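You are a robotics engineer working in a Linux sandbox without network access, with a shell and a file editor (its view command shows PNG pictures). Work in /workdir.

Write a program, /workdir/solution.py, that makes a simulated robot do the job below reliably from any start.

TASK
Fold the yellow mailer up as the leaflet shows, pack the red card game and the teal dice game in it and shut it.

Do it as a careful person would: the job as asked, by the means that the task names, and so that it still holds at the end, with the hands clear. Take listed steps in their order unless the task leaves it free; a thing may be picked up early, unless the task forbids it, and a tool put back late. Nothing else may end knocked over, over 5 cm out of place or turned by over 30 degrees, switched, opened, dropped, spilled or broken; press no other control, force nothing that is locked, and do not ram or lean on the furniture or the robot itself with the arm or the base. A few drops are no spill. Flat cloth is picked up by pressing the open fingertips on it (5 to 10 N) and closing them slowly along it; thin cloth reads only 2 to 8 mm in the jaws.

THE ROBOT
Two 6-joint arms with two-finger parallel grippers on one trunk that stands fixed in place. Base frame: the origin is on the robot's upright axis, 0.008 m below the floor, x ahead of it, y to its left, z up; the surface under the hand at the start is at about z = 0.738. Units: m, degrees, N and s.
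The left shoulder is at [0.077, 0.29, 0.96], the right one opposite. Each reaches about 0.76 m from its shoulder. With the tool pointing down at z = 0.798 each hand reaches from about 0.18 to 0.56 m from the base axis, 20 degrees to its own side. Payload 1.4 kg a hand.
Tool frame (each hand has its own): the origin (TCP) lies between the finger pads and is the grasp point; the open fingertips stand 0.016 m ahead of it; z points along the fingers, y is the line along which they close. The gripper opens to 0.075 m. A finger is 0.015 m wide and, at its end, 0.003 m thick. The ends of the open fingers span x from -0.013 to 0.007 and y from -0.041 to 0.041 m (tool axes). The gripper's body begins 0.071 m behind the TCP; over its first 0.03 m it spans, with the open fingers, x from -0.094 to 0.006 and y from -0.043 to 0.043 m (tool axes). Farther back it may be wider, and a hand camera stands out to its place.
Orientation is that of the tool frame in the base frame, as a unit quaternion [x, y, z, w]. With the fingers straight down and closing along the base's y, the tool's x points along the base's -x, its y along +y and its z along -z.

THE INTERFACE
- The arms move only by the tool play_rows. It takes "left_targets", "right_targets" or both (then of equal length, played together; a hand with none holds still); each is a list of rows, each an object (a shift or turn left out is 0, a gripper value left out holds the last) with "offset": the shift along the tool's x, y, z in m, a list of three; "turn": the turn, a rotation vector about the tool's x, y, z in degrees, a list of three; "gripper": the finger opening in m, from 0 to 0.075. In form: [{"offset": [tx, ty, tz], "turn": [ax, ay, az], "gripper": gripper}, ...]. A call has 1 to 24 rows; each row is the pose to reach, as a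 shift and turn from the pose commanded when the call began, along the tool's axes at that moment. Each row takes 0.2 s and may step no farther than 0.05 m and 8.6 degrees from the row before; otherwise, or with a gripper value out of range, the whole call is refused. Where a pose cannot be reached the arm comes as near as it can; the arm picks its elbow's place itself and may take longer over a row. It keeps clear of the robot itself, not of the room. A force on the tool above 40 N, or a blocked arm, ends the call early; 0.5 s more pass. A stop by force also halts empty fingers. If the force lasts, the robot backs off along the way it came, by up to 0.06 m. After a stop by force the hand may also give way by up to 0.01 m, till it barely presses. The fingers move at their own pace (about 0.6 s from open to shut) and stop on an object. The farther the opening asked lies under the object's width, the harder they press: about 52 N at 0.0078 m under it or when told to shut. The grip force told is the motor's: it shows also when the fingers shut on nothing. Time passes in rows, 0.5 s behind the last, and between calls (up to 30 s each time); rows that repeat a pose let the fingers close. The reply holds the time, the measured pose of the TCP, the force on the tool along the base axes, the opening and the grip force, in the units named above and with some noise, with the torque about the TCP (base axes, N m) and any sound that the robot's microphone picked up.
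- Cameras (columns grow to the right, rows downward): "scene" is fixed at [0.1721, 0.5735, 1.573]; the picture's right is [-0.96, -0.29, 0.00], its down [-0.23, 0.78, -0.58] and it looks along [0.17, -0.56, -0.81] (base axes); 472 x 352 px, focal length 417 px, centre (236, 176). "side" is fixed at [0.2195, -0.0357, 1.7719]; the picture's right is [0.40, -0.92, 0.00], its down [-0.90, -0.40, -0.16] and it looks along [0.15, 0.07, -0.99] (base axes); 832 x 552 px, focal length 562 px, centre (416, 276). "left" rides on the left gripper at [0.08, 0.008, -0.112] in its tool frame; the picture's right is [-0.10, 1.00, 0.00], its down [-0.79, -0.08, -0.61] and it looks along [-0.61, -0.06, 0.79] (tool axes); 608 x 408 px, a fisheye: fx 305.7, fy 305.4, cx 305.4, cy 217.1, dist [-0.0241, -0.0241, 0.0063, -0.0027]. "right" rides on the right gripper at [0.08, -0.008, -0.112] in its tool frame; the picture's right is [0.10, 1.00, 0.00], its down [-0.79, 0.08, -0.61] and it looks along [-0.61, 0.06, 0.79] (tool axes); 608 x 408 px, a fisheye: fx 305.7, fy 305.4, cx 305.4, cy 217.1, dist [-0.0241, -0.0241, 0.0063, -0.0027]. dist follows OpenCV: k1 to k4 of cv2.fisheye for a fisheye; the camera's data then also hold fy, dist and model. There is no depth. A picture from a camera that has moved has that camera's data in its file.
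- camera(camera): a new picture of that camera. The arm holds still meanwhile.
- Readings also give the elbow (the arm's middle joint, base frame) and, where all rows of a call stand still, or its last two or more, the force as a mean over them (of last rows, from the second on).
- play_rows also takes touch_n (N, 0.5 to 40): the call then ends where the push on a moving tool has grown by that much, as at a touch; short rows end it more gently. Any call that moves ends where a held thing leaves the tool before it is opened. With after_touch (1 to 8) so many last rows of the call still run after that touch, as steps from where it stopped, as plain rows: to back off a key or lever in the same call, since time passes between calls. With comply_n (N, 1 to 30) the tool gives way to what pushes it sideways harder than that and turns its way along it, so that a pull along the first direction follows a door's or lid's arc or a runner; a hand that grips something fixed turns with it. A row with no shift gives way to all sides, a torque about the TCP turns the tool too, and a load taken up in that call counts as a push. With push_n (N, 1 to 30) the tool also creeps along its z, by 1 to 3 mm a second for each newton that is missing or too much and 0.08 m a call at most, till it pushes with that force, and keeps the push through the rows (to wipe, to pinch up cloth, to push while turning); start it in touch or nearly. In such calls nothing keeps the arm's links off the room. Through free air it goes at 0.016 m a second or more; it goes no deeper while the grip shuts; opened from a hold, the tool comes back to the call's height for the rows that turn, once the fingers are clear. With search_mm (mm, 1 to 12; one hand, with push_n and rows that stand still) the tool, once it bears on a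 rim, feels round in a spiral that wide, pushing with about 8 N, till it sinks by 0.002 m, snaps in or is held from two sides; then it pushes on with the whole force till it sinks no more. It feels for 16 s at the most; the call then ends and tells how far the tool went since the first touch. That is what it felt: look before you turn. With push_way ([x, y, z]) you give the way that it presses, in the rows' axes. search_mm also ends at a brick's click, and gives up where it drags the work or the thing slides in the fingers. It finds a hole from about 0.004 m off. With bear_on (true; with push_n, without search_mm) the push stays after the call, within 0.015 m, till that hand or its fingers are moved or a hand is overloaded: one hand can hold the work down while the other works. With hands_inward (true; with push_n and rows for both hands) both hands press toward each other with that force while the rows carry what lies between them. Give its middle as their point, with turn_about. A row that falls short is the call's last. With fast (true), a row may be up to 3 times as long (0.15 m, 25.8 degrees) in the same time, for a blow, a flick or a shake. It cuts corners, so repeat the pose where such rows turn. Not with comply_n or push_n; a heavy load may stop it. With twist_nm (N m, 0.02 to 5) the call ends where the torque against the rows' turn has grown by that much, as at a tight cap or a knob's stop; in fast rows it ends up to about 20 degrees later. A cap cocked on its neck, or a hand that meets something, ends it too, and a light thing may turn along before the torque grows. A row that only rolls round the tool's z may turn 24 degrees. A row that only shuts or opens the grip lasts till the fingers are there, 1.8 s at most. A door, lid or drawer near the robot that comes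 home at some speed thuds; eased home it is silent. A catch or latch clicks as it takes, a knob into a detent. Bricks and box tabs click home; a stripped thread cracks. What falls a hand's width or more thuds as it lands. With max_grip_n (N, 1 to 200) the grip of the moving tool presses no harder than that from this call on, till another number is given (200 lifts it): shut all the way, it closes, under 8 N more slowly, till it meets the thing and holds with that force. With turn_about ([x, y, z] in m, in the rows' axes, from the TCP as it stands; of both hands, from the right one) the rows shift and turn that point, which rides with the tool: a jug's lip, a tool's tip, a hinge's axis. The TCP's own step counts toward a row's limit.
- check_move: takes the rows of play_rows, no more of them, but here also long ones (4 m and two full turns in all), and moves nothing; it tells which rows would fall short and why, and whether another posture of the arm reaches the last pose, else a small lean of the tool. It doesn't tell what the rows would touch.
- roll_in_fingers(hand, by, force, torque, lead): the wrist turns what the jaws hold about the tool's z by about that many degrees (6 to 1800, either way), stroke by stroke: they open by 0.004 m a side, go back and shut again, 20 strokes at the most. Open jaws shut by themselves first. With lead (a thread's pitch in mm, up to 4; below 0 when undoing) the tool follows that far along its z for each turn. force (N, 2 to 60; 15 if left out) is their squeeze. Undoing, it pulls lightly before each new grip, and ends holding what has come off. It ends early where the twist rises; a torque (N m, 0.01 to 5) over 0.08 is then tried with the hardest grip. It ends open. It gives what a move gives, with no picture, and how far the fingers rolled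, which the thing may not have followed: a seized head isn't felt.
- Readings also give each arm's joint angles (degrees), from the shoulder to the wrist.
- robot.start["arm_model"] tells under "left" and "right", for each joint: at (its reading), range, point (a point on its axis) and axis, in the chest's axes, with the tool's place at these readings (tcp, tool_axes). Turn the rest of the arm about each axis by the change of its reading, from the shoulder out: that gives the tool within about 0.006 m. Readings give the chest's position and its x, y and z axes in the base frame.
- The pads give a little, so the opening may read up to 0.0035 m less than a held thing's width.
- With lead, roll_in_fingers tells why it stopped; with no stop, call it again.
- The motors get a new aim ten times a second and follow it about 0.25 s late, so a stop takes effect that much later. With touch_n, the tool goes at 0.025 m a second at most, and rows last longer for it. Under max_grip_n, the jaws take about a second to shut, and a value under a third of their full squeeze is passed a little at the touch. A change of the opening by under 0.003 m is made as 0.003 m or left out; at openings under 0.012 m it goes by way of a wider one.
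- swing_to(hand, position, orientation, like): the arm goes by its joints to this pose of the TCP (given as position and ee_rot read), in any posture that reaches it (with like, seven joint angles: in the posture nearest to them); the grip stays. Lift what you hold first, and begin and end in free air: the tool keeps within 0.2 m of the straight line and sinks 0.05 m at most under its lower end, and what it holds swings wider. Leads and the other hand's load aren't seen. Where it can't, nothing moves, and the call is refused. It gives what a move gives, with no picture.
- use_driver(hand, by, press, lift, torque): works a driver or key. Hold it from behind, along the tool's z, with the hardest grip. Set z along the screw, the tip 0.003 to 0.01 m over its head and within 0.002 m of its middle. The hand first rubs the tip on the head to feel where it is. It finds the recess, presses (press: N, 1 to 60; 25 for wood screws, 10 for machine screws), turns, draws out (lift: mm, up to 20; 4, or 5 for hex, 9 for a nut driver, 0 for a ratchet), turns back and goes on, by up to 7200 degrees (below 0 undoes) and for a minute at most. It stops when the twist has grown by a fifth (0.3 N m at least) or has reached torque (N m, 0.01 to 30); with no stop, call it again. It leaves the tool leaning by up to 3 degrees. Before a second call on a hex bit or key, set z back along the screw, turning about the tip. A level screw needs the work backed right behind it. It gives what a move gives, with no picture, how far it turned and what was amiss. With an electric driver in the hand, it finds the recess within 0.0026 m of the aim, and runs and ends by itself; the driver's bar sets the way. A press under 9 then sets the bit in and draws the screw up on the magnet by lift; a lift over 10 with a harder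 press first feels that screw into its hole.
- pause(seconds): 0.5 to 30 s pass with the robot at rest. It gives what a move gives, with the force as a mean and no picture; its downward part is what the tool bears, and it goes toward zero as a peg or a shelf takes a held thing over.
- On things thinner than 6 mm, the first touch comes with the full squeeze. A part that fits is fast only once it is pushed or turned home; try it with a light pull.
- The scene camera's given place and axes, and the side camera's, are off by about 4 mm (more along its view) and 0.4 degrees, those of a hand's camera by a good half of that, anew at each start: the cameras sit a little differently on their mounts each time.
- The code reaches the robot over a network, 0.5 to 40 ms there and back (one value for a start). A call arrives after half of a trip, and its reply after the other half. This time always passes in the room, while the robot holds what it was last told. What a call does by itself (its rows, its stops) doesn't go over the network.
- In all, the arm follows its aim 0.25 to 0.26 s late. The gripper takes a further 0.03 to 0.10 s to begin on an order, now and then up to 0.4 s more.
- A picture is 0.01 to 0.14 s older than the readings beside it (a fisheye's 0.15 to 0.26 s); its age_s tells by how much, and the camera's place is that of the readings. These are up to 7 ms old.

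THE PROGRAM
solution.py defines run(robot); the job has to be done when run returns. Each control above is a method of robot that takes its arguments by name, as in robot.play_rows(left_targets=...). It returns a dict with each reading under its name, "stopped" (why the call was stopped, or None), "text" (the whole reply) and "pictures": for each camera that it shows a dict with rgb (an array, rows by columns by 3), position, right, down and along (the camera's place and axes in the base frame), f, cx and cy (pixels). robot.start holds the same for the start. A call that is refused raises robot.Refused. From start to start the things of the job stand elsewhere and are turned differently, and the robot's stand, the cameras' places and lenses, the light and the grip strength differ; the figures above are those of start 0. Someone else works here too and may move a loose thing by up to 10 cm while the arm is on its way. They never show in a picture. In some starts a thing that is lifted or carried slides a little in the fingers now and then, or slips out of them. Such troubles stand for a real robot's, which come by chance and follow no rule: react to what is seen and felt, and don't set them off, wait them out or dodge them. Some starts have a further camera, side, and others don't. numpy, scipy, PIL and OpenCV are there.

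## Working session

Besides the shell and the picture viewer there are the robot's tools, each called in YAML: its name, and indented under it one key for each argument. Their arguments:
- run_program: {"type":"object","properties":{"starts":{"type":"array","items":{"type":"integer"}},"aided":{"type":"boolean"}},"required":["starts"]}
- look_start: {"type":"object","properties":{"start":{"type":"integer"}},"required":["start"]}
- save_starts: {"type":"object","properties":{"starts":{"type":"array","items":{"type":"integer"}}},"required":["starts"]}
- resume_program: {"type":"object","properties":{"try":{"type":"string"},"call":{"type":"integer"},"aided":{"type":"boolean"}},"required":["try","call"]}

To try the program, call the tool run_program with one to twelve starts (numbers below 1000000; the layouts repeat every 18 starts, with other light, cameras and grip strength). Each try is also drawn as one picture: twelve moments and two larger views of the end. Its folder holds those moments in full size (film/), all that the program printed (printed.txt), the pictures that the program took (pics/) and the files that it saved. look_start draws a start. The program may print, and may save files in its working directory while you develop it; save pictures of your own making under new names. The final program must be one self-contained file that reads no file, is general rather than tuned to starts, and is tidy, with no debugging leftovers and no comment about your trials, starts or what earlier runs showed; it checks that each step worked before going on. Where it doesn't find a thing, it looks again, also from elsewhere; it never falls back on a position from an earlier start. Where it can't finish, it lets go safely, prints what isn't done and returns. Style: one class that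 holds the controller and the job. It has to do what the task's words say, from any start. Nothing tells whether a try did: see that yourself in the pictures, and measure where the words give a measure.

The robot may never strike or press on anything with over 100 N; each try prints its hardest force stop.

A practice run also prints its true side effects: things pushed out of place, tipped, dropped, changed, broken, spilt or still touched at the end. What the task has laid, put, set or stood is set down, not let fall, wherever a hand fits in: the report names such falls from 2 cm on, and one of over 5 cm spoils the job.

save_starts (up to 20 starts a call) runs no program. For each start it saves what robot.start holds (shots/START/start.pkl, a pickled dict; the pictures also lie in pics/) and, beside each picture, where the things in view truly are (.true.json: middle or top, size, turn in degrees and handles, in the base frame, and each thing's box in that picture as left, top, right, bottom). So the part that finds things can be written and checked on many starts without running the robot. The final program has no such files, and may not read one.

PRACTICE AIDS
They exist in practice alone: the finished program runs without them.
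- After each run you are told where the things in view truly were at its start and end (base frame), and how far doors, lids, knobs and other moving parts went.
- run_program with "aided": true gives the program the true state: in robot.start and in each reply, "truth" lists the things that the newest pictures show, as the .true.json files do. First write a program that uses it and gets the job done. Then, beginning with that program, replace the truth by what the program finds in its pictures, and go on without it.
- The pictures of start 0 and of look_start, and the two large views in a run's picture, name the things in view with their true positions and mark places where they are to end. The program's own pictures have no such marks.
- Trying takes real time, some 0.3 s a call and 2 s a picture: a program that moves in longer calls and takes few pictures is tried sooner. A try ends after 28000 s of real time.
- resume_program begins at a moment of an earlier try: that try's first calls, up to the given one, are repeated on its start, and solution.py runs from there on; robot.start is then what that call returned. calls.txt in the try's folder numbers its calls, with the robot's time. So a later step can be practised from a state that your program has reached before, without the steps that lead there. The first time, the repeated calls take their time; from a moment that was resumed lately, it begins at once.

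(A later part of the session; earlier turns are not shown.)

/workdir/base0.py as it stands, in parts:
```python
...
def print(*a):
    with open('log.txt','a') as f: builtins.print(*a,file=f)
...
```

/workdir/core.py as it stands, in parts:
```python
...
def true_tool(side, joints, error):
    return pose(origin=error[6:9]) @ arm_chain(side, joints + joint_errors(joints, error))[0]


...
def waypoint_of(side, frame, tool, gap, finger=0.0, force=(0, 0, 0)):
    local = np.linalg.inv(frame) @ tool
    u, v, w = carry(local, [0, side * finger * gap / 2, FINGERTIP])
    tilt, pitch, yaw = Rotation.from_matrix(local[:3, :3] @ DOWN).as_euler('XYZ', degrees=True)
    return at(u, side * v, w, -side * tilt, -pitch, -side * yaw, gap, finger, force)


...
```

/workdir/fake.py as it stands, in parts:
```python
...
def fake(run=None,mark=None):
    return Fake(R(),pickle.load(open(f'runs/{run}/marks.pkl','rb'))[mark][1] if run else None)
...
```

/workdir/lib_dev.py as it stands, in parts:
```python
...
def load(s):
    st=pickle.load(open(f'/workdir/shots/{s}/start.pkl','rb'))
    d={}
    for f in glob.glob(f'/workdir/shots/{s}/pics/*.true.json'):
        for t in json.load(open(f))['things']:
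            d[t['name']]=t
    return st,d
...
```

```bash
cd /workdir && cat > t.py <<'E'
from fake import *
j=fake('053_start3','wall'); T=pickle.load(open('runs/053_start3/trace.pkl','rb'))
for t in T:
    if 204<t['n']<210 or 295<t['n']<302:
        h=t['h']; print(t['n'],h,np.round(waypoint_of(h,j.frame,true_tool(h,t['q'],j.error[h]),0)[:6]),np.round(waypoint_of(h,j.frame,true_tool(h,t['aim'],j.error[h]),0)[:3]))
E
python t.py
```

```text
205 -1 [119. 172.  91.  46.   1.  -0.] [119. 172.  90.]
206 -1 [117. 107.  10.  46.   1.  -0.] [119. 107.  12.]
207 -1 [105. 116.   9.  46.   1.  -0.] [107. 116.  12.]
208 -1 [ 88. 127.   9.  45.  -2.  -1.] [ 92. 126.  13.]
209 -1 [ 67. 135.  11.  44.  -5.  -1.] [ 74. 135.  14.]
296 -1 [16. 30. -4. 35. 19. 88.] [25. 20.  7.]
297 1 [ 73. 169.  65.  46.  -3.  -4.] [ 73. 169.  64.]
298 1 [ 86. 119.   0.  46.  -2.  -5.] [ 79. 109. -13.]
299 1 [ 88. 119.   2.  46.  -2.  -4.] [ 78. 116. -12.]
300 1 [ 62. 131.   4.  46.  -7.  -4.] [ 55. 134.  -7.]
301 1 [ 60. 137.  13.  48.  -1.   2.] [ 48. 133.  17.]
```

```bash
cd /workdir && ls && wc -l src/*.py *.py && cat src/p1_head.py
```

```text
base0.py
build.py
cal1.pkl
cal1.py
cal2.pkl
cal2.py
cal3.py
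cal4.py
core.py
d1.py
d2.py
dry.py
e1.py
e10.py
e11.py
e12.py
e2.py
e3.py
e4.py
e5.py
e6.py
e7.py
e8.py
e9.py
ed.py
fake.py
fr.py
k1.py
k2.py
kin0.py
lag.py
last.sh
lib_dev.py
mont.py
offl.py
opt.py
pics
runs
shots
show.sh
solution.py
src
start0
t.py
t1.py
t2.pkl
t2.py
t3.py
t4.py
v
    78 src/dev.py
   306 src/p1_head.py
   202 src/p2_ctl.py
   192 src/p3_vis.py
   210 src/p4_job.py
    83 base0.py
    11 build.py
    58 cal1.py
    20 cal2.py
    27 cal3.py
    17 cal4.py
   988 core.py
    17 d1.py
     8 d2.py
    50 dry.py
    25 e1.py
    22 e10.py
    15 e11.py
     7 e12.py
    23 e2.py
    19 e3.py
    21 e4.py
    20 e5.py
    22 e6.py
    27 e7.py
    24 e8.py
     8 e9.py
     9 ed.py
    56 fake.py
     9 fr.py
    14 k1.py
    17 k2.py
    19 kin0.py
    18 lag.py
    16 lib_dev.py
    13 mont.py
    21 offl.py
    26 opt.py
  1012 solution.py
     5 t.py
    19 t1.py
    25 t2.py
     3 t3.py
    10 t4.py
  3792 total
"""Fold a roll-end mailer from its flat blank, pack two games into it and shut it.

Lengths are in mm and angles in degrees. The mailer's frame sits on the table under the middle of
its floor: u runs toward the lid, v to the left, w up. A waypoint of a hand is written for the left
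hand and mirrored for the right one, so that positive v always means the hand's own side.
"""
import re

import cv2
import numpy as np
from scipy.ndimage import map_coordinates
from scipy.optimize import least_squares
from scipy.spatial.transform import Rotation

X, Y, Z = np.eye(3)
LEFT, RIGHT = 1, -1
HAND = {LEFT: 'left', RIGHT: 'right'}
DOWN = np.diag([-1.0, 1.0, -1.0])
FINGERTIP = 16.0
OPEN = 75.0
JOINT_RANGE = np.array([[-148, -88, 2, -88, 2, -118], [173, 118, 175, 88, 178, 118]], float)
JOINT_LAG = np.array([0.25, 0.82, 0.47, 0.44, 0.53, 0.43])
JOINT_STIFFNESS = np.array([72, 72, 72, 10, 12, 12.0])  # N m per radian
FLEX = 0.09  # how much the links bend, unseen, for each degree that a joint gives way
TABLE_GUESS = 730.0

# Errors of an arm: six joint offsets, shift of its base, sag of shoulder and wrist, seat of its camera.
ARM_ERROR = np.r_[np.zeros(9), 1.2, 8.5, np.zeros(6)]
ARM_SPREAD = np.r_[1.5, 1.5, 1.5, 3, 3, 3, 12, 6, 6, 1.0, 3.0, 3, 3, 3, 0.3, 0.3, 0.3]

CARD = 3.0
HALF_DEPTH, HALF_WIDTH, HEIGHT = 64.0, 93.5, 60.5
EAR_HINGE, EAR_TIP, SIDE_TIP, WING_HINGE, LID_LENGTH = 90.0, 148.5, 215.0, 82.0, 125.5


def both_sides(half):
    return half + [(u, -v) for u, v in reversed(half)]


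def blank_panels():
    """Each panel of the flat blank: its parent, a point of its crease, the way it extends, its outline."""
    panels = {
        'floor': (None, (0, 0), (1, 0), both_sides([(-64, 93.5), (64, 93.5)])),
        'front': ('floor', (-64, 0), (-1, 0), both_sides([(-64, 90), (-123, 90), (-123, 10), (-114, 4)])),
        'back': ('floor', (64, 0), (1, 0), both_sides([(64, 90), (123.5, 90)])),
        'lid': ('back', (123.5, 0), (1, 0), both_sides([(123.5, 82), (249, 82)])),
        'tuck': ('lid', (249, 0), (1, 0), both_sides([(249, 78), (281, 78), (295, 72), (301, 58)])),
    }
    ear = [(67, 90), (67, 144), (71, 148.5), (106, 148.5), (119, 123), (121, 90)]
    tab = [(62, 159), (59.5, 215), (46, 215), (45, 218), (23, 218), (22, 215)]
    wing = [(126, 82), (128, 92), (133, 101), (142, 110), (156, 120), (178, 131.5), (225, 131.5), (241.5, 82)]
    for side in HAND:
        for name, parent, crease, outline in (
                ('outer', 'floor', 93.5, [(-66, 93.5), (66, 93.5), (66, 152.5), (-66, 152.5)]),
                ('top', ('outer', side), 152.5, [(-62, 152.5), (62, 152.5), (62, 159), (-62, 159)]),
                ('inner', ('top', side), 159, tab + [(-u, v) for u, v in reversed(tab)]),
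                ('front ear', 'front', 90, [(-u, v) for u, v in ear]),
                ('back ear', 'back', 90, ear),
                ('wing', 'lid', 82, wing)):
            panels[name, side] = (parent, (0, side * crease), (0, side), [(u, side * v) for u, v in outline])
    return panels


PANELS = blank_panels()
NAMES = list(PANELS)
# The mailer's state is x, y, table height, yaw and then the fold angle of each panel; FOLD indexes these.
FOLD = {name: 3 + i for i, name in enumerate(NAMES) if i}


def blank_chart():
    """Which panel lies at each half millimetre of the flat blank (-1 for none)."""
    chart = np.full((1280, 1280), -1, np.int32)
    for i, (_, _, _, outline) in enumerate(PANELS.values()):
        cv2.fillPoly(chart, [np.round(np.array(outline)[:, ::-1] * 2 + 640).astype(np.int32)], i)
    return chart


def blank_rims(spacing=5.0):
    """Samples along the rims of all panels: panel number, place and outward direction in the flat blank."""
    samples = []
    for i, (_, _, _, outline) in enumerate(PANELS.values()):
        corners = np.c_[outline, np.full(len(outline), CARD / 2)]
        following = np.roll(corners, -1, 0)
        winding = np.sign(np.cross(corners, following)[:, 2].sum())
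        for a, b in zip(corners, following):
            count = int(np.linalg.norm(b - a) / spacing)
            outward = winding * np.cross(unit(b - a), Z)
            samples += [(i, a + (b - a) * (k + 0.5) / count, outward) for k in range(count)]
    return [np.array(column) for column in zip(*samples)]


def hangs_on(name, crease):
    return name == crease or (name is not None and hangs_on(PANELS[name][0], crease))


def unit(vector):
    return vector / (np.linalg.norm(vector, axis=-1, keepdims=True) + 1e-12)


def turn(axis, angle=1.0):
    return cv2.Rodrigues(np.radians(angle) * np.asarray(axis, float))[0]


def pose(axes=np.eye(3), origin=(0, 0, 0)):
    matrix = np.eye(4)
    matrix[:3, :3], matrix[:3, 3] = axes, origin
    return matrix


def carry(matrix, points):
    return np.asarray(points, float) @ matrix[:3, :3].T + matrix[:3, 3]


def nudged(matrix, change):
    """The pose shifted by change[:3] and turned about its own origin by change[3:], along the base axes."""
    return pose(turn(change[3:]) @ matrix[:3, :3], matrix[:3, 3] + change[:3])


def difference(a, b):
    return np.r_[a[:3, 3] - b[:3, 3], Rotation.from_matrix(a[:3, :3] @ b[:3, :3].T).as_rotvec(degrees=True)]


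def polar(radius, angle):
    return radius * np.cos(np.radians(angle)), radius * np.sin(np.radians(angle))


CHART = blank_chart()
RIM_PANEL, RIM_PLACE, RIM_OUTWARD = blank_rims()
MOVED_BY = np.array([[hangs_on(name, crease) for crease in NAMES] for name in NAMES])


def mailer_frame(state):
    return pose(turn(Z, state[3]), state[:3])


def panel_poses(state):
    """The pose that takes each panel from the flat blank to the base frame, and its crease's point and axis."""
    poses, pivots, axes = [mailer_frame(state)], [state[:3]], [Z]
    for name in NAMES[1:]:
        parent, point, way, _ = PANELS[name]
        above, pivot, axis = poses[NAMES.index(parent)], np.r_[point, CARD / 2], np.r_[way[1], -way[0], 0]
        bend = turn(axis, state[FOLD[name]])
        poses.append(above @ pose(bend, pivot - bend @ pivot))
        pivots.append(carry(above, pivot))
        axes.append(above[:3, :3] @ axis)
    return np.array(poses), np.array(pivots), np.array(axes)


def first_hit(poses, eye, rays):
    """For each ray from the eye, the nearest panel that it meets (-1 for none) and how far away."""
    start = np.einsum('pji,pj->pi', poses[:, :3, :3], eye - poses[:, :3, 3])[:, None]
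    way = rays @ poses[:, :3, :3]
    reach = (CARD / 2 - start[..., 2]) / (way[..., 2] + 1e-12)
    cell = np.clip((start[..., :2] + reach[..., None] * way[..., :2]) * 2 + 640.5, 0, 1279).astype(int)
    met = (CHART[cell[..., 0], cell[..., 1]] == np.arange(len(poses))[:, None]) & (reach > 0)
    reach = np.where(met, reach, 1e6)
    return np.where(met.any(0), reach.argmin(0), -1), reach.min(0)


def arm_chain(side, joints):
    """The tool's pose at these joint angles, and the places of shoulder, elbow and both wrist joints."""
    axes = turn(Z, -side * joints[0])
    places = [np.array([60.0, 300.0 * side, 960.0]) + axes @ [20, 0, 0]]
    for angle, link in ((joints[1], [0, 0, 264]), (joints[2] - 90, [245, 0, 60]), (joints[3], [74, 0, 0])):
        axes = axes @ turn(Y, angle)
        places.append(places[-1] + axes @ link)
    axes = axes @ turn(Z, side * (joints[4] - 90)) @ turn(X, -side * joints[5]) @ turn(Y, 90)
    return pose(axes, places[-1] + axes @ [44, 0, 166.4]), places


def arm_joints(side, tool):
    """The joint angles that put the tool at this pose, whatever their ranges."""
    axes = tool[:3, :3]
    wrist = carry(tool, [-44, 0, -166.4]) - [60, 300 * side, 960]
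    heading = np.degrees(np.arctan2(wrist[1], wrist[0]))
    plane = turn(Z, heading)
    along = plane.T @ axes[:, 2]
    yaw, pitch = np.degrees([np.arcsin(np.clip(along[1], -1, 1)), np.arctan2(-along[2], along[0])])
    hand = plane @ turn(Y, pitch)
    rest = (hand @ turn(Z, yaw)).T @ axes @ turn(Y, -90)
    out, _, up = plane.T @ (wrist - hand @ [74, 0, 0]) - [20, 0, 0]
    upper, fore, span = 264.0, np.hypot(245, 60), np.hypot(out, up)
    lift = np.arccos(np.clip((upper ** 2 + span ** 2 - fore ** 2) / (2 * upper * span), -1, 1))
    bend = np.arccos(np.clip((upper ** 2 + fore ** 2 - span ** 2) / (2 * upper * fore), -1, 1))
    shoulder = 90 - np.degrees(np.arctan2(up, out) + lift)
    elbow = 180 - np.degrees(bend - np.arctan2(60, 245))
    roll = np.degrees(np.arctan2(rest[2, 1], rest[1, 1]))
    return np.array([-side * heading, shoulder, elbow, pitch - shoulder - elbow + 90, 90 + side * yaw, -side * roll])


def joint_errors(joints, error):
    """How far each joint truly stands beyond its reading: an offset, and sag under the hand's weight."""
    upper, fore, hand = np.radians(np.cumsum(joints[1:4]) - [0, 90, 90])
    overhang = (0.074 + 0.03 * np.sin(np.radians(joints[4]))) * np.cos(hand)
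    stretch = 0.264 * np.sin(upper) + 0.25 * np.cos(fore) + overhang
    return error[:6] + [0, error[9] * (stretch - 0.35), 0, error[10] * (overhang - 0.05), 0, 0]


def true_tool(side, joints, error):
    return pose(origin=error[6:9]) @ arm_chain(side, joints + joint_errors(joints, error))[0]


def joints_for(side, tool, error):
    """The readings at which the tool truly has this pose."""
    true = arm_joints(side, pose(origin=-error[6:9]) @ tool)
    return true - joint_errors(true - error[:6], error)


def levers(side, joints, pad):
    """How far a fingertip, pad mm out from the tool's middle, moves (m) for a radian of each joint."""
    tips = [carry(arm_chain(side, joints + step)[0], [0, side * pad, FINGERTIP]) for step in np.eye(7, 6) * 0.01]
    return np.degrees(np.array(tips[:6]) - tips[6]) / 10


def hand_parts(side, gap):
    """The corners of the convex parts of a hand in its tool frame: fingers, rail, motor and camera."""
    def block(xs, ys, zs):
        return np.array([(x, y, z) for x in xs for y in ys for z in zs], float)

    levels = ((16, -5, 3), (-6, -27, 6.5), (-45, -92, 20), (-58, -92, 22))
    parts = [np.vstack([block((6, back), (jaw * gap / 2, jaw * (gap / 2 + thick)), [z]) for z, back, thick in pair])
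             for jaw in (1, -1) for pair in zip(levels, levels[1:])]
    return parts + [block((-94, 6), (-43, 43), (-58, -80)), block((-72, -16), (-28, 28), (-80, -195)),
                    block((64, 98), (side * 7 - 17, side * 7 + 17), (-104, -136))]


def project(view, points):
    """The pixels (column, row) at which a camera sees these points of the base frame."""
    lens = view['lens']
    x, y, z = np.moveaxis((points - view['pose'][:3, 3]) @ view['pose'][:3, :3], -1, 0)
    if lens.get('model') == 'fisheye':
        radius = np.hypot(x, y) + 1e-9
        angle = np.minimum(np.arctan2(radius, z), 1.5)
        scale = angle * np.polyval(np.r_[np.asarray(lens['dist'])[::-1], 1], angle ** 2) / radius
    else:
        scale = 1 / np.maximum(z, 1.0)
    return np.stack([lens['cx'] + lens['f'] * scale * x, lens['cy'] + lens.get('fy', lens['f']) * scale * y], -1)


def sample(image, pixels, outside=0.0):
    return map_coordinates(image, [pixels[..., 1], pixels[..., 0]], order=1, cval=outside)


def ramp(value, low, high):
    return np.clip((value - low) / (high - low), 0, 1)


def blend(value, table):
    """Interpolate between the rows of a table that is keyed by value."""
    return np.array([np.interp(value, list(table), column) for column in zip(*table.values())])


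def at(u, v, w, tilt=0.0, pitch=0.0, yaw=0.0, gap=0.0, finger=0.0, force=(0, 0, 0)):
    """A waypoint: where a fingertip is in the mailer's frame, how the hand is held and what it pushes with (N).

    tilt leans the hand out to its own side, pitch leans it back toward the robot, and yaw swings its
    camera from the robot's side outward. finger picks the pad that is meant: +1 the outer one (the far
    one at yaw 90), -1 the other one, 0 the middle between them.
    """
    return np.array([u, v, w, tilt, pitch, yaw, gap, finger, *force], float)


def pushing(u=0.0, v=0.0, w=0.0):
    return at(0, 0, 0, force=(u, v, w))


def unloaded(point):
    return np.r_[point[:8], 0, 0, 0]


def tool_at(side, frame, point):
    u, v, w, tilt, pitch, yaw, gap, finger = point[:8]
    axes = turn(X, -side * tilt) @ turn(Y, -pitch) @ turn(Z, -side * yaw) @ DOWN
    return frame @ pose(axes, [u, side * v, w] - axes @ [0, side * finger * gap / 2, FINGERTIP])


def standing(point):
    """The waypoint raised so that its height is that of the fingertips' lowest corner."""
    corners = carry(tool_at(LEFT, np.eye(4), point), np.vstack(hand_parts(LEFT, point[6])[:6]))
    return point + at(0, 0, point[2] - corners[:, 2].min())


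def waypoint_of(side, frame, tool, gap, finger=0.0, force=(0, 0, 0)):
    local = np.linalg.inv(frame) @ tool
    u, v, w = carry(local, [0, side * finger * gap / 2, FINGERTIP])
    tilt, pitch, yaw = Rotation.from_matrix(local[:3, :3] @ DOWN).as_euler('XYZ', degrees=True)
    return at(u, side * v, w, -side * tilt, -pitch, -side * yaw, gap, finger, force)


def swung(point, crease, angle, share=0.0):
    """A waypoint and its force carried round a crease; the hand turns along by this share of the angle."""
    _, place, way, _ = PANELS[crease if crease in PANELS else (crease, LEFT)]
    pivot, axis = np.r_[place, CARD / 2], np.array([way[1], -way[0], 0])
    bend = turn(axis, angle)
    axes = turn(axis, share * angle) @ tool_at(LEFT, np.eye(4), point)[:3, :3]
    held = waypoint_of(LEFT, np.eye(4), pose(axes), 0)[3:6]
    return np.r_[pivot + bend @ (point[:3] - pivot), held, point[6:8], bend @ point[8:]]


def viewpoint(eye, subject):
    """The waypoint that puts a hand's camera at eye, with the subject just above the open fingers."""
    u, v, w = np.subtract(subject, eye)
    axes = turn(Z, np.degrees(np.arctan2(v, u))) @ turn(Y, 22 - np.degrees(np.arctan2(np.hypot(u, v), -w))) @ DOWN
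    return waypoint_of(LEFT, np.eye(4), pose(axes, eye - axes @ [80, 7, -112]), OPEN)
```

```bash
cd /workdir && cat src/p2_ctl.py
```

```text
class MailerJob:
    """Controller, perception and the steps of the job."""

    def __init__(self, robot):
        self.robot = robot
        self.reading = robot.start
        self.error = {side: ARM_ERROR.copy() for side in HAND}
        self.lag = {side: np.array([-JOINT_LAG, JOINT_LAG]) for side in HAND}
        self.heading = {side: np.zeros(6) for side in HAND}
        self.command = {side: self.read_tool(side) for side in HAND}
        self.aim = {side: self.read_joints(side) for side in HAND}
        self.gap = {side: OPEN for side in HAND}
        self.gripping = set()
        self.clicks = 0
        self.pad = {side: 0.0 for side in HAND}
        self.force = {side: np.zeros(3) for side in HAND}
        self.strain = {side: np.zeros(6) for side in HAND}
        self.state = np.r_[0, 0, TABLE_GUESS, np.zeros(len(NAMES))]

    # ---- Readings and motion

    @property
    def frame(self):
        return mailer_frame(self.state)

    def read_tool(self, side):
        axes = Rotation.from_quat(self.reading[HAND[side] + '_ee_rot']).as_matrix()
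        return pose(axes, 1000 * np.asarray(self.reading[HAND[side] + '_position']))

    def read_joints(self, side):
        return arm_joints(side, self.read_tool(side))

    def read_gap(self, side):
        return 1000 * self.reading[HAND[side] + '_width']

    def give(self, side):
        """How far each joint is held back from its command by more than its own friction."""
        return arm_joints(side, self.command[side]) - self.read_joints(side) - self.friction(side)

    def friction(self, side):
        share = (self.heading[side] + 1) / 2
        return (1 - share) * self.lag[side][0] + share * self.lag[side][1]

    def tool(self, side):
        return true_tool(side, self.read_joints(side) - FLEX * self.give(side), self.error[side])

    def where(self, side, finger=0.0):
        """The waypoint at which a hand truly is."""
        return waypoint_of(side, self.frame, self.tool(side), self.read_gap(side), finger)

    def target(self, side, finger=0.0):
        """The waypoint to which a hand was last sent."""
        tool = true_tool(side, self.aim[side], self.error[side])
        return waypoint_of(side, self.frame, tool, self.gap[side], finger, self.force[side])

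    def felt(self, side):
        """The force with which a hand pushes, along its waypoint's axes, from how far its joints give way."""
        give = self.give(side)
        doubt = 0.3 + 0.1 * np.abs(give)
        yielding = np.degrees(levers(side, self.read_joints(side), self.pad[side]) / JOINT_STIFFNESS[:, None])
        force = np.linalg.lstsq(yielding / doubt[:, None], give / doubt, rcond=None)[0]
        return force @ self.frame[:3, :3] * [1, side, 1]

    def swing(self, side, point):
        """Go to a waypoint in free air by an absolute command, after which the commanded pose is known."""
        self.aim[side] = joints_for(side, tool_at(side, self.frame, point), self.error[side])
        tool = self.command[side] = arm_chain(side, self.aim[side])[0]
        self.heading[side] = np.zeros(6)
        self.reading = self.robot.swing_to(hand=HAND[side], position=(tool[:3, 3] / 1000).tolist(),
                                           orientation=Rotation.from_matrix(tool[:3, :3]).as_quat().tolist())

    def go(self, paths, step=25.0, **options):
        """Lead the hands through their waypoints together, by at most step mm a row."""
        count = max(map(len, paths.values()))
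        paths = {side: np.array([self.target(side, path[0][7]), *path, *[path[-1]] * (count - len(path))])
                 for side, path in paths.items()}
        rows = {side: [] for side in paths}
        for leg in np.diff(list(paths.values()), axis=1).swapaxes(0, 1):
            length = np.linalg.norm(leg[:, :3], axis=1) + np.abs(leg[:, 6]) / 2 + 2 * np.linalg.norm(leg[:, 8:], axis=1)
            count = int(max(length.max() / step, np.linalg.norm(leg[:, 3:6], axis=1).max() / 6)) + 1
            for change, (side, path) in zip(leg, paths.items()):
                start = rows[side][-1] if rows[side] else path[0]
                rows[side] += [start + change * (k + 1) / count for k in range(count)]
        return self.play({side: [self.lead(side, row) for row in rows[side]] for side in rows}, **options)

    def lead(self, side, point):
        """The command for a waypoint: each soft joint is sent on by what the push and its friction hold it back."""
        joints = joints_for(side, tool_at(side, self.frame, point), self.error[side])
        joints = np.clip(joints, JOINT_RANGE[0] + [2, 2, 18, 2, 3, 2], JOINT_RANGE[1] - 2)
        force = self.frame[:3, :3] @ (point[8:] * [1, side, 1])
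        self.pad[side] = point[6] * point[7] / 2
        strain = (1 + FLEX) * np.degrees(levers(side, joints, self.pad[side]) @ force / JOINT_STIFFNESS)
        change = joints + strain - self.aim[side] - self.strain[side]
        self.heading[side] = np.clip(self.heading[side] + change / 0.12, -1, 1)
        self.aim[side], self.strain[side], self.gap[side], self.force[side] = joints, strain, point[6], point[8:]
        joints = joints + strain + self.friction(side)
        return arm_chain(side, np.clip(joints, JOINT_RANGE[0] + 1, JOINT_RANGE[1] - 1))[0], point[6]

    def play(self, plan, tries=8, **options):
        """Send lists of (pose, gap) to the arms. A stop because card has slid out of the jaws is passed over."""
        rows = {side: [(self.command[side], None)] for side in plan}
        for entries in zip(*plan.values()):
            steps = [difference(tool, rows[side][-1][0]) for side, (tool, _) in zip(plan, entries)]
            count = int(max(max(np.linalg.norm(s[:3]) / 48, np.linalg.norm(s[3:]) / 8.4) for s in steps)) + 1
            for side, step, (_, gap) in zip(plan, steps, entries):
                start = rows[side][-1][0]
                rows[side] += [(nudged(start, step * (k + 1) / count), gap) for k in range(count)]
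        total = max(map(len, rows.values()))
        for first in range(1, total, 24):
            targets = {}
            for side in plan:
                back = np.linalg.inv(self.command[side])
                steps = [(difference(back @ tool, np.eye(4)), gap) for tool, gap in rows[side][first:first + 24]]
                targets[HAND[side] + '_targets'] = [
                    {'offset': (s[:3] / 1000).tolist(), 'turn': s[3:].tolist(),
                     'gripper': 0.0 if side in self.gripping else float(np.clip(gap, 0, OPEN)) / 1000}
                    for s, gap in steps]
                self.command[side] = rows[side][first + len(steps) - 1][0]
            self.reading = self.robot.play_rows(**targets, **options)
            self.clicks += str(self.reading.get('heard')).count('click')
            stopped = self.reading['stopped']
            if stopped:
                row = first + int(re.search(r'row (\d+)', stopped + ' row 1')[1]) - 1
                left = {side: [(self.command[side], self.gap[side])] * (total - row) for side in HAND}
                left.update({side: rows[side][row:] for side in plan})
                self.command = {side: self.read_tool(side) for side in HAND}
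                if 'left the tool' in stopped and tries:
                    return self.play(left, tries - 1, **options)
            if stopped or 'out of reach' in self.reading['text']:
                raise RuntimeError('a move ended early')

    def grip(self, force, *sides):
        """Shut the fingers with this force, and keep them pressing until let_go."""
        self.gripping |= set(sides)
        self.play({side: [(self.command[side], 0.0)] * 4 for side in sides}, max_grip_n=force)
        self.gap.update({side: self.read_gap(side) for side in sides})

    def jaws(self, gap, *sides):
        """Move only the fingers."""
        self.gripping -= set(sides)
        self.gap.update(dict.fromkeys(sides, gap))
        self.play({side: [(self.command[side], gap)] * 3 for side in sides}, max_grip_n=200)

    def learn_lag(self, side, trust):
        """After a move through free air, note by how much each joint has stayed behind its command."""
        behind = np.clip(arm_joints(side, self.command[side]) - self.read_joints(side), -2.5, 2.5)
        for way, lag in zip((-1, 1), self.lag[side]):
            lag += trust * (behind - lag) * (way * self.heading[side] > 0.9)

    def settle(self, *sides, within=1.2):
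        """In free air, creep up on the last waypoint until the fingertips are there."""
        for _ in range(3):
            plan = {}
            for side in sides:
                if np.linalg.norm((self.where(side) - self.target(side))[:3]) > within:
                    self.learn_lag(side, 0.8)
                    missing = self.aim[side] - self.read_joints(side)
                    self.heading[side] = np.where(np.abs(missing) > 0.08, np.sign(missing), self.heading[side])
                    plan[side] = [self.lead(side, self.target(side))]
            if not plan:
                break
            self.play(plan)

    def bend(self, side, path, first, last, back=None, stride=12.0):
        """Push a panel along path(angle), a stride at a time, harder while the finger lags; then ease it back.

        Gives False if the finger stalls or comes off the path.
        """
        angles = np.linspace(first, last, 150)
        points = np.array([path(angle) for angle in angles])
        along = np.r_[0, np.cumsum(np.linalg.norm(np.diff(points[:, :3], axis=0), axis=1))]
        ways, push, done, stalls = unit(np.gradient(points[:, :3], axis=0)), 0.0, 0.0, 0
        while done < along[-1] - 2 and stalls < 6:
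            goal = np.abs(along - done - stride).argmin()
            self.go({side: [points[goal] + pushing(*push * ways[goal])]}, step=7)
            offsets = self.where(side, points[goal, 7])[:3] - points[:, :3]
            nearest = np.linalg.norm(offsets, axis=1).argmin()
            reached = along[nearest] + offsets[nearest] @ ways[nearest]
            if np.linalg.norm(np.cross(offsets[nearest], ways[nearest])) > 18:
                break
            push = np.clip(push + 0.1 * (along[goal] - reached) + 0.3 * stalls, -4, 5)
            done, stalls = max(done, reached), (stalls + 1) * (reached < done + 1)
        if back is not None:
            retreat = np.linspace(angles[nearest], min(back, (first + angles[nearest]) / 2), 7)
            self.go({side: [unloaded(path(angle)) for angle in retreat]}, step=15)
        return done > along[-1] - 6

    def land(self, points):
        """Lower fingertips gently onto their waypoints, and only then press."""
        self.go({side: [unloaded(point) + at(0, 0, 35)] for side, point in points.items()})
        self.go({side: [unloaded(point) + at(0, 0, 7)] for side, point in points.items()}, step=9)
        self.settle(*points, within=2.5)
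        self.go({side: [unloaded(point), point] for side, point in points.items()}, step=8)

    def rise(self, *sides, height=40.0):
        """Stop pushing and lift the fingertips straight up."""
        here = {side: unloaded(self.target(side)) for side in sides}
        self.go({side: [point, point + at(0, 0, height)] for side, point in here.items()}, step=15)

    def hover(self, points, height=90.0):
        self.go({side: [np.r_[point[:2], height, unloaded(point)[3:]]] for side, point in points.items()})
```

```bash
cd /workdir && cat src/p4_job.py && cat e10.py
```

```text
    # ---- The job

    def find_blank(self):
        """Look down on the table from one place after another until the flat blank is found."""
        for side in HAND:
            self.swing(side, at(390, 150, 240, tilt=15, pitch=15, gap=OPEN))
        for ahead, across in ((390, 0), (450, 0), (390, 110), (390, -110)):
            self.state[:4] = 0, 0, TABLE_GUESS, 0
            self.go({side: [at(ahead, 140 + side * across, 230, tilt=15, pitch=15, gap=OPEN)] for side in HAND})
            views = {side: self.shoot(side) for side in HAND}
            self.state = self.search_table(views.values(), self.state)
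            sightings = [(side, self.sight_blank(view)) for side, view in views.items()]
            if all(one for _, one in sightings):
                self.fit_arms(sightings)
                return sightings
        raise RuntimeError('the flat mailer was not found')

    def calibrate(self):
        """View the flat blank from several sides to learn where each hand truly is."""
        for _ in range(3):
            sightings, views = self.find_blank(), {side: [] for side in HAND}
            centre = [np.clip(self.state[0], 310, 390), np.clip(self.state[1], -70, 70), self.state[2]]
            for point in (at(130, 130, 110, 5, 20, 0, OPEN), at(60, 110, 100, 45, 25, -25, OPEN),
                          at(20, 140, 90, 10, 5, 65, OPEN), at(90, 110, 110, 60, 5, 75, OPEN),
                          at(10, 120, 70, 35, 15, 30, OPEN), at(110, 140, 80, 30, 0, -20, OPEN)):
                self.go({side: [waypoint_of(side, self.frame, tool_at(side, pose(origin=centre), point), OPEN)]
                         for side in HAND})
                for side in HAND:
                    self.learn_lag(side, 0.3)
                    views[side].append(self.shoot(side))
                    sightings.append((side, self.sight_blank(views[side][-1])))
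            sightings = [(side, one) for side, one in sightings if one]
            misfit = self.fit_arms(sightings, [(side, tip) for side in HAND for tip in self.sight_fingers(views[side])])
            if len(sightings) >= 12 and misfit.max() < 4:
                return
        raise RuntimeError('the hands could not be calibrated on the blank')

    def hold(self, side, point=None):
        """Pin the mailer to the table, by the middle of its floor unless another place is given."""
        self.pin = standing(at(25, 20, CARD, 38, 20, 90, force=-20 * Z) if point is None else point)
        self.hover({side: self.pin})
        self.land({side: self.pin})

    def nick(self, side, anchor, width, angle):
        """Get a panel off the table: one finger stands on its crease, the other nips its edge and carries it up."""
        lean = at(0, 0, 0, pitch=1) if anchor[7] > 0 else at(0, 0, 0, tilt=1)
        anchor = standing(anchor) + 3.2 * lean + at(0, 0, 0, gap=min(width + 8, OPEN), force=(0.17 * anchor[4], 0, -18))
        self.hover({side: anchor})
        self.land({side: anchor})
        self.play({side: [(self.command[side], width - 4)] * 2}, max_grip_n=15)
        anchor[:2], anchor[6] = self.where(side, anchor[7])[:2], self.read_gap(side)
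        self.gap[side] = anchor[6]
        self.go({side: [anchor]})
        self.grip(15, side)
        self.go({side: [anchor - angle * lean]}, step=5)
        self.go({side: [anchor - 16 * lean]})
        self.gripping.clear()
        self.go({side: [unloaded(anchor) - 16 * lean + at(0, 0, 0, gap=12)]}, max_grip_n=200)
        self.rise(side, height=50)

    def slide(self, goal):
        """Drag the mailer to another place and turn (x, y, yaw) with two fingertips on its floor."""
        press = standing(at(25, 62, CARD, 30, 0, 50, force=-8 * Z))
        self.hover(dict.fromkeys(HAND, press))
        self.land(dict.fromkeys(HAND, press))
        grips = {side: np.r_[self.where(side)[:2], press[2:]] for side in HAND}
        self.state[[0, 1, 3]] = goal
        for _ in range(4):
            ways = {side: (grip - self.where(side))[:2] for side, grip in grips.items()}
            if max(map(np.linalg.norm, ways.values())) < 4:
                break
            drags = {side: pushing(*3.5 * unit(way)) for side, way in ways.items()}
            self.go({side: [np.r_[self.target(side)[:8], press[8:]] + drags[side], grips[side] + drags[side]]
                     for side in HAND}, step=8)
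        self.rise(*HAND)

    def lift_lid(self, side):
        """Bend one wing up, and with a finger under it raise the lid and the back wall halfway."""
        self.hold(-side, at(190, 25, CARD, 25, 34, force=-15 * Z))
        self.nick(side, 'wing', standing(at(197, 131.5, 0, 12, 34, gap=50, finger=1)), Y, 3.7)
        fork = standing(at(195, 100, 3, 57, 20, gap=50, finger=1))
        self.go({side: [fork + at(0, 48, 22), fork + at(0, 38, 3), fork]}, step=9)
        self.go({side: [np.r_[self.where(side, 1)[:2], fork[2:]]]})
        self.rise(-side)
        self.land({-side: standing(at(-15, 20, CARD, 40, 25, 90, force=-17 * Z))})
        self.bend(side, lambda a: swung(fork + pushing(0, -0.5, 2.2 * ramp(a, 0, 25)), 'back', a, 0.3), 0, 95, 36, 22)
        self.go({side: [swung(fork + at(0, 55, 20), 'back', 36, 0.3)]}, step=15)
        self.rise(-side)

    def crease_back(self, side):
        """Raise the lid, pinch it and press the back wall far over the floor while the lid leans away."""
        def under(a, across=80.0):
            radius, tilt, gap = blend(a, {45: (112, 68, 70), 82: (100, 60, 34)})
            force = np.interp(a, (rest, rest + 45), (0, 210)) / radius * Z
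            return swung(at(HALF_DEPTH + radius, across, -4 * ramp(-a, -90, -45), tilt, 0, a, gap, 1, force), 'back', a)

        def pinched(a, lean=None, gap=CARD, out=0.0):
            lean = np.interp(a, (90, 108, 163), (90, 102, 96)) if lean is None else lean
            ahead, down = blend(a, {90: (2.5, 6), 115: (3, 11), 135: (2.5, 11), 151: (2, 18), 163: (2, 20)})
            point = at(HALF_DEPTH, 80 + out, 101.5 + 0.58 * out, 60, 0, 90, gap)
            point = swung(swung(swung(point, 'back', -90, 1), 'lid', lean - a, 1), 'back', a, 1)
            return point + at(0, 0, higher, force=(-ahead, 0, -down))

        rest, higher = self.state[FOLD['back']], 0.0
        self.hold(-side, at(20, 186, CARD, 38, 0, 90, OPEN, force=-22 * Z))
        self.hover({side: under(rest - 8, 165)})
        self.go({side: [under(rest - 8, 165), under(rest - 8)]}, step=15)
        if not self.bend(side, under, rest - 8, 82, stride=22):
            raise RuntimeError('the back wall would not rise')
        self.go({side: [unloaded(pinched(90, gap=34))]})
        self.grip(40, side)
        if self.read_gap(side) < 1.2:
            raise RuntimeError('the lid was missed')
        higher = self.where(side)[2] - pinched(90)[2]
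        self.bend(side, pinched, 90, 163, stride=10)
        self.go({side: [unloaded(pinched(a, 60 + a / 4)) for a in (150, 135, 120, 108)]}, step=10)
        self.gripping.clear()
        self.go({side: [unloaded(pinched(92, 72, 55, out)) for out in (0, 95)]}, step=12)
        self.rise(-side)

    def crease_front(self, side):
        """Bend the front wall so far over the floor that it springs back to upright."""
        def against(a):
            upright = ramp(a, 15, 85)
            effort = np.interp(a, (rest, rest + 25, 128, 140), (0, 4, 4, 9))
            force = effort * (Z + X * np.tan(np.radians(np.clip(85 - a, 12, 55))))
            point = swung(at(-123 + 8 * upright, 26, -3 * upright, 45, 12, 90, force=force), 'front', a)
            return point + at(-4, 0, -3) * (1 - upright)

        rest = max(self.state[FOLD['front']], 11)
        self.hover({side: against(rest) + at(-14, 0, 0)})
        self.go({side: [against(rest) + at(-14, 0, 14), against(rest) + at(-10, 0, 0), against(rest)]}, step=10)
        self.bend(side, against, rest, 142, 78, 10)
        self.go({side: [self.target(side) + at(-10, 0, 40)]})

    def crease_back_ear(self, side):
        """Bend a back ear far in, in two strokes, so that it stays along the floor's edge."""
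        def against(a):
            flat = at(78, EAR_HINGE + 46, -5, force=1.5 * ramp(a, rest, rest + 15) * Z)
            return swung(swung(flat, 'back ear', a), 'back', 85) + at(13 * ramp(rest - a, 5, 25) * (rest < 0), 0, 0)

        rest = self.state[FOLD['back ear', side]]
        if rest < 40:
            self.stroke(side, lambda a: against(a) + at(0, 0, 0, *blend(a, {-50: (46, 1), 0: (44, -5), 45: (50, -3), 100: (48, 30)})),
                        rest - 25, 105, 50)
            rest = 50
        self.stroke(side, lambda a: against(a) + at(0, 0, 0, np.interp(a, (90, 150), (38, 45)), 22, 90), rest - 20, 170, 70)

    def crease_front_ear(self, side):
        """Bend a front ear far in with one finger, while the other one backs the wall."""
        def against(a):
            flat = at(-79 - 5 * ramp(a, 20, 80), EAR_HINGE + 45, -3.5, force=1.5 * ramp(a, rest, rest + 15) * Z)
            point = swung(swung(flat, 'front ear', a), 'front', 87)
            gap = max(point[0] + np.interp(a, (100, 140), (80, 69)), 0)
            tilt, pitch = blend(a, {10: (34, 16), 65: (45, 7), 160: (47, 3)})
            return point + at(3 - 6 * ramp(a, 0, 180), 0, 0, tilt, pitch, 90, gap, 1)

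        rest = self.state[FOLD['front ear', side]]
        self.stroke(side, against, rest - 20, 170, 65)

    def stroke(self, side, path, first, last, back):
        """Reach in from the side, bend a panel along its path, and leave outward and upward."""
        def outside(point, up):
            return unloaded(point) + at(0, 172 - point[1], up)

        self.hover({side: outside(path(first), 0)})
        self.go({side: [outside(path(first), 15), path(first)]}, step=12)
        self.bend(side, path, first, last, back, 16)
        self.go({side: [outside(self.target(side), 30), outside(self.target(side), 55)]})

    def square(self, side, wall):
        """Push the front or back wall upright again after the work on its ear has left it leaning out."""
        point = at(-102, 66, -4, 45, 12, 90) if wall == 'front' else at(97, 78, -6, 66, -3)
        self.stroke(side, lambda a: swung(point + pushing(w=1.8 * ramp(a, 70, 88)), wall, a), 52, 94, 68)

    def roll_wall(self, side):
        """Raise a side wall, roll its inner half over the ears and pinch the halves together till the tabs click.

        Past upright the finger also pulls the inner half along, or the wall's narrow top would stay unfolded.
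        """
        def against(a, more=0.0):
            outer, top, place, tilt, pitch, push, pull = blend(a, {
                10: (0, 0, 204, 54, 0, 0.5, -0.5), 55: (20, 6, 200, 54, 0, 1.5, -0.9),
                110: (70, 9, 191, 45, 15, 1.5, -0.7), 150: (90, 18, 187, 28, 25, 3.5, 1),
                190: (90, 54, 187, 15, 26, 4.2, 2.5), 230: (90, 92, 190, 5, 26, 4.2, 2.5),
                250: (90, 96, 200, 0, 26, 3.2, 2)})
            point = at(-4, place, -3, force=(0, pull, push + more))
            point = swung(swung(swung(point, 'inner', a - outer - top), 'top', top), 'outer', outer)
            gap = ramp(a, 115, 140) * (108 - point[1]) / np.cos(np.radians(tilt))
            return point + at(0, 0, 0, tilt, pitch, 0, gap, -1)

        under, more = standing(np.r_[-4, 204, 1, against(10)[3:]]), 0.0
        self.hover({side: under + at(0, 18, 0)}, 50)
        self.go({side: [under + at(0, 18, 14), under + at(0, 16, 1), under + pushing(v=-0.5)]}, step=8)
        for a in (25, 45, 65, 85, 105, 125, 145, 160, 175, 190, 205, 220, 235, 250):
            self.go({side: [against(a, more)]}, step=7)
            behind = (against(a) - self.where(side, -1))[1:3]
            more = np.clip(more + 0.1 * behind @ polar(1, a + 90), -1, 3)
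            if np.linalg.norm(behind) > 22:
                raise RuntimeError('a side wall would not roll over')
        self.clicks, pinch = 0, at(*self.where(side)[:3], 0, 26) * [1, 0, *[1] * 9] + at(0, 90, 0)
        for gap, down in ((7, 6), (3, 12), (0, 15)):
            self.go({side: [pinch + at(0, 0, 0, gap=self.gap[side], force=-down * Z)]})
            self.jaws(gap, side)
            if self.clicks:
                break
        self.go({side: [pinch + at(0, 0, 0, gap=gap)]})
        self.jaws(30, side)
        self.go({side: [at(-30, 88, 80, 0, 26, 0, 30), at(-40, 150, 110, 15, 20, 0, 30)]}, step=12)

def guess(j,**k):
    for n in NAMES:
        if short(n) in k: j.state[FOLD[n]]=k[short(n)]
def chk(j,tag,low,**k):
    j.VERB=False; guess(j,**k); j.tlook(); j.mark(tag)
    assert min(j.state[FOLD[n]] for n in NAMES if short(n)==list(k)[0])>=low and j.agree>.5
def V(j,f,*a): j.VERB=True; f(*a); j.VERB=False
def experiment(j):
    j.VERB=False; T=['back','flap','ears','wall','ears2','tray']; k=T.index(j.tag)
    if k<1:
        guess(j,Rbe=-36,Lbe=-36)
        for W in HAND: j.go({-W:[at(-20,260,150,25,10,60,OPEN)]}); j.nick(W,at(-10,149,CARD,0,17,0,0,-1),66,44)
        chk(j,'flap',9,Ri=13,Li=13)
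    for n,W,c in ((2,-1,'R'),(4,1,'L')):
        if k<n:
            j.hold(-W); log('rest',j.state[FOLD['back ear',W]]); j.crease_back_ear(W); a=true_angles(j.robot.last).get(('back ear',W),99); log('ear',a); assert a>70; guess(j,**{c+'be':86})
            if W<0: j.square(W,'back')
            j.crease_front_ear(W); guess(j,**{c+'fe':86})
            if W<0: j.square(W,'front')
            j.rise(-W,height=80); chk(j,T[n],60,**{c+'be':86})
        if k<n+1:
            j.hold(-W); V(j,j.roll_wall,W); j.rise(-W,height=80); chk(j,T[n+1],70,**{c+'o':90,c+'t':82,c+'i':98})
```

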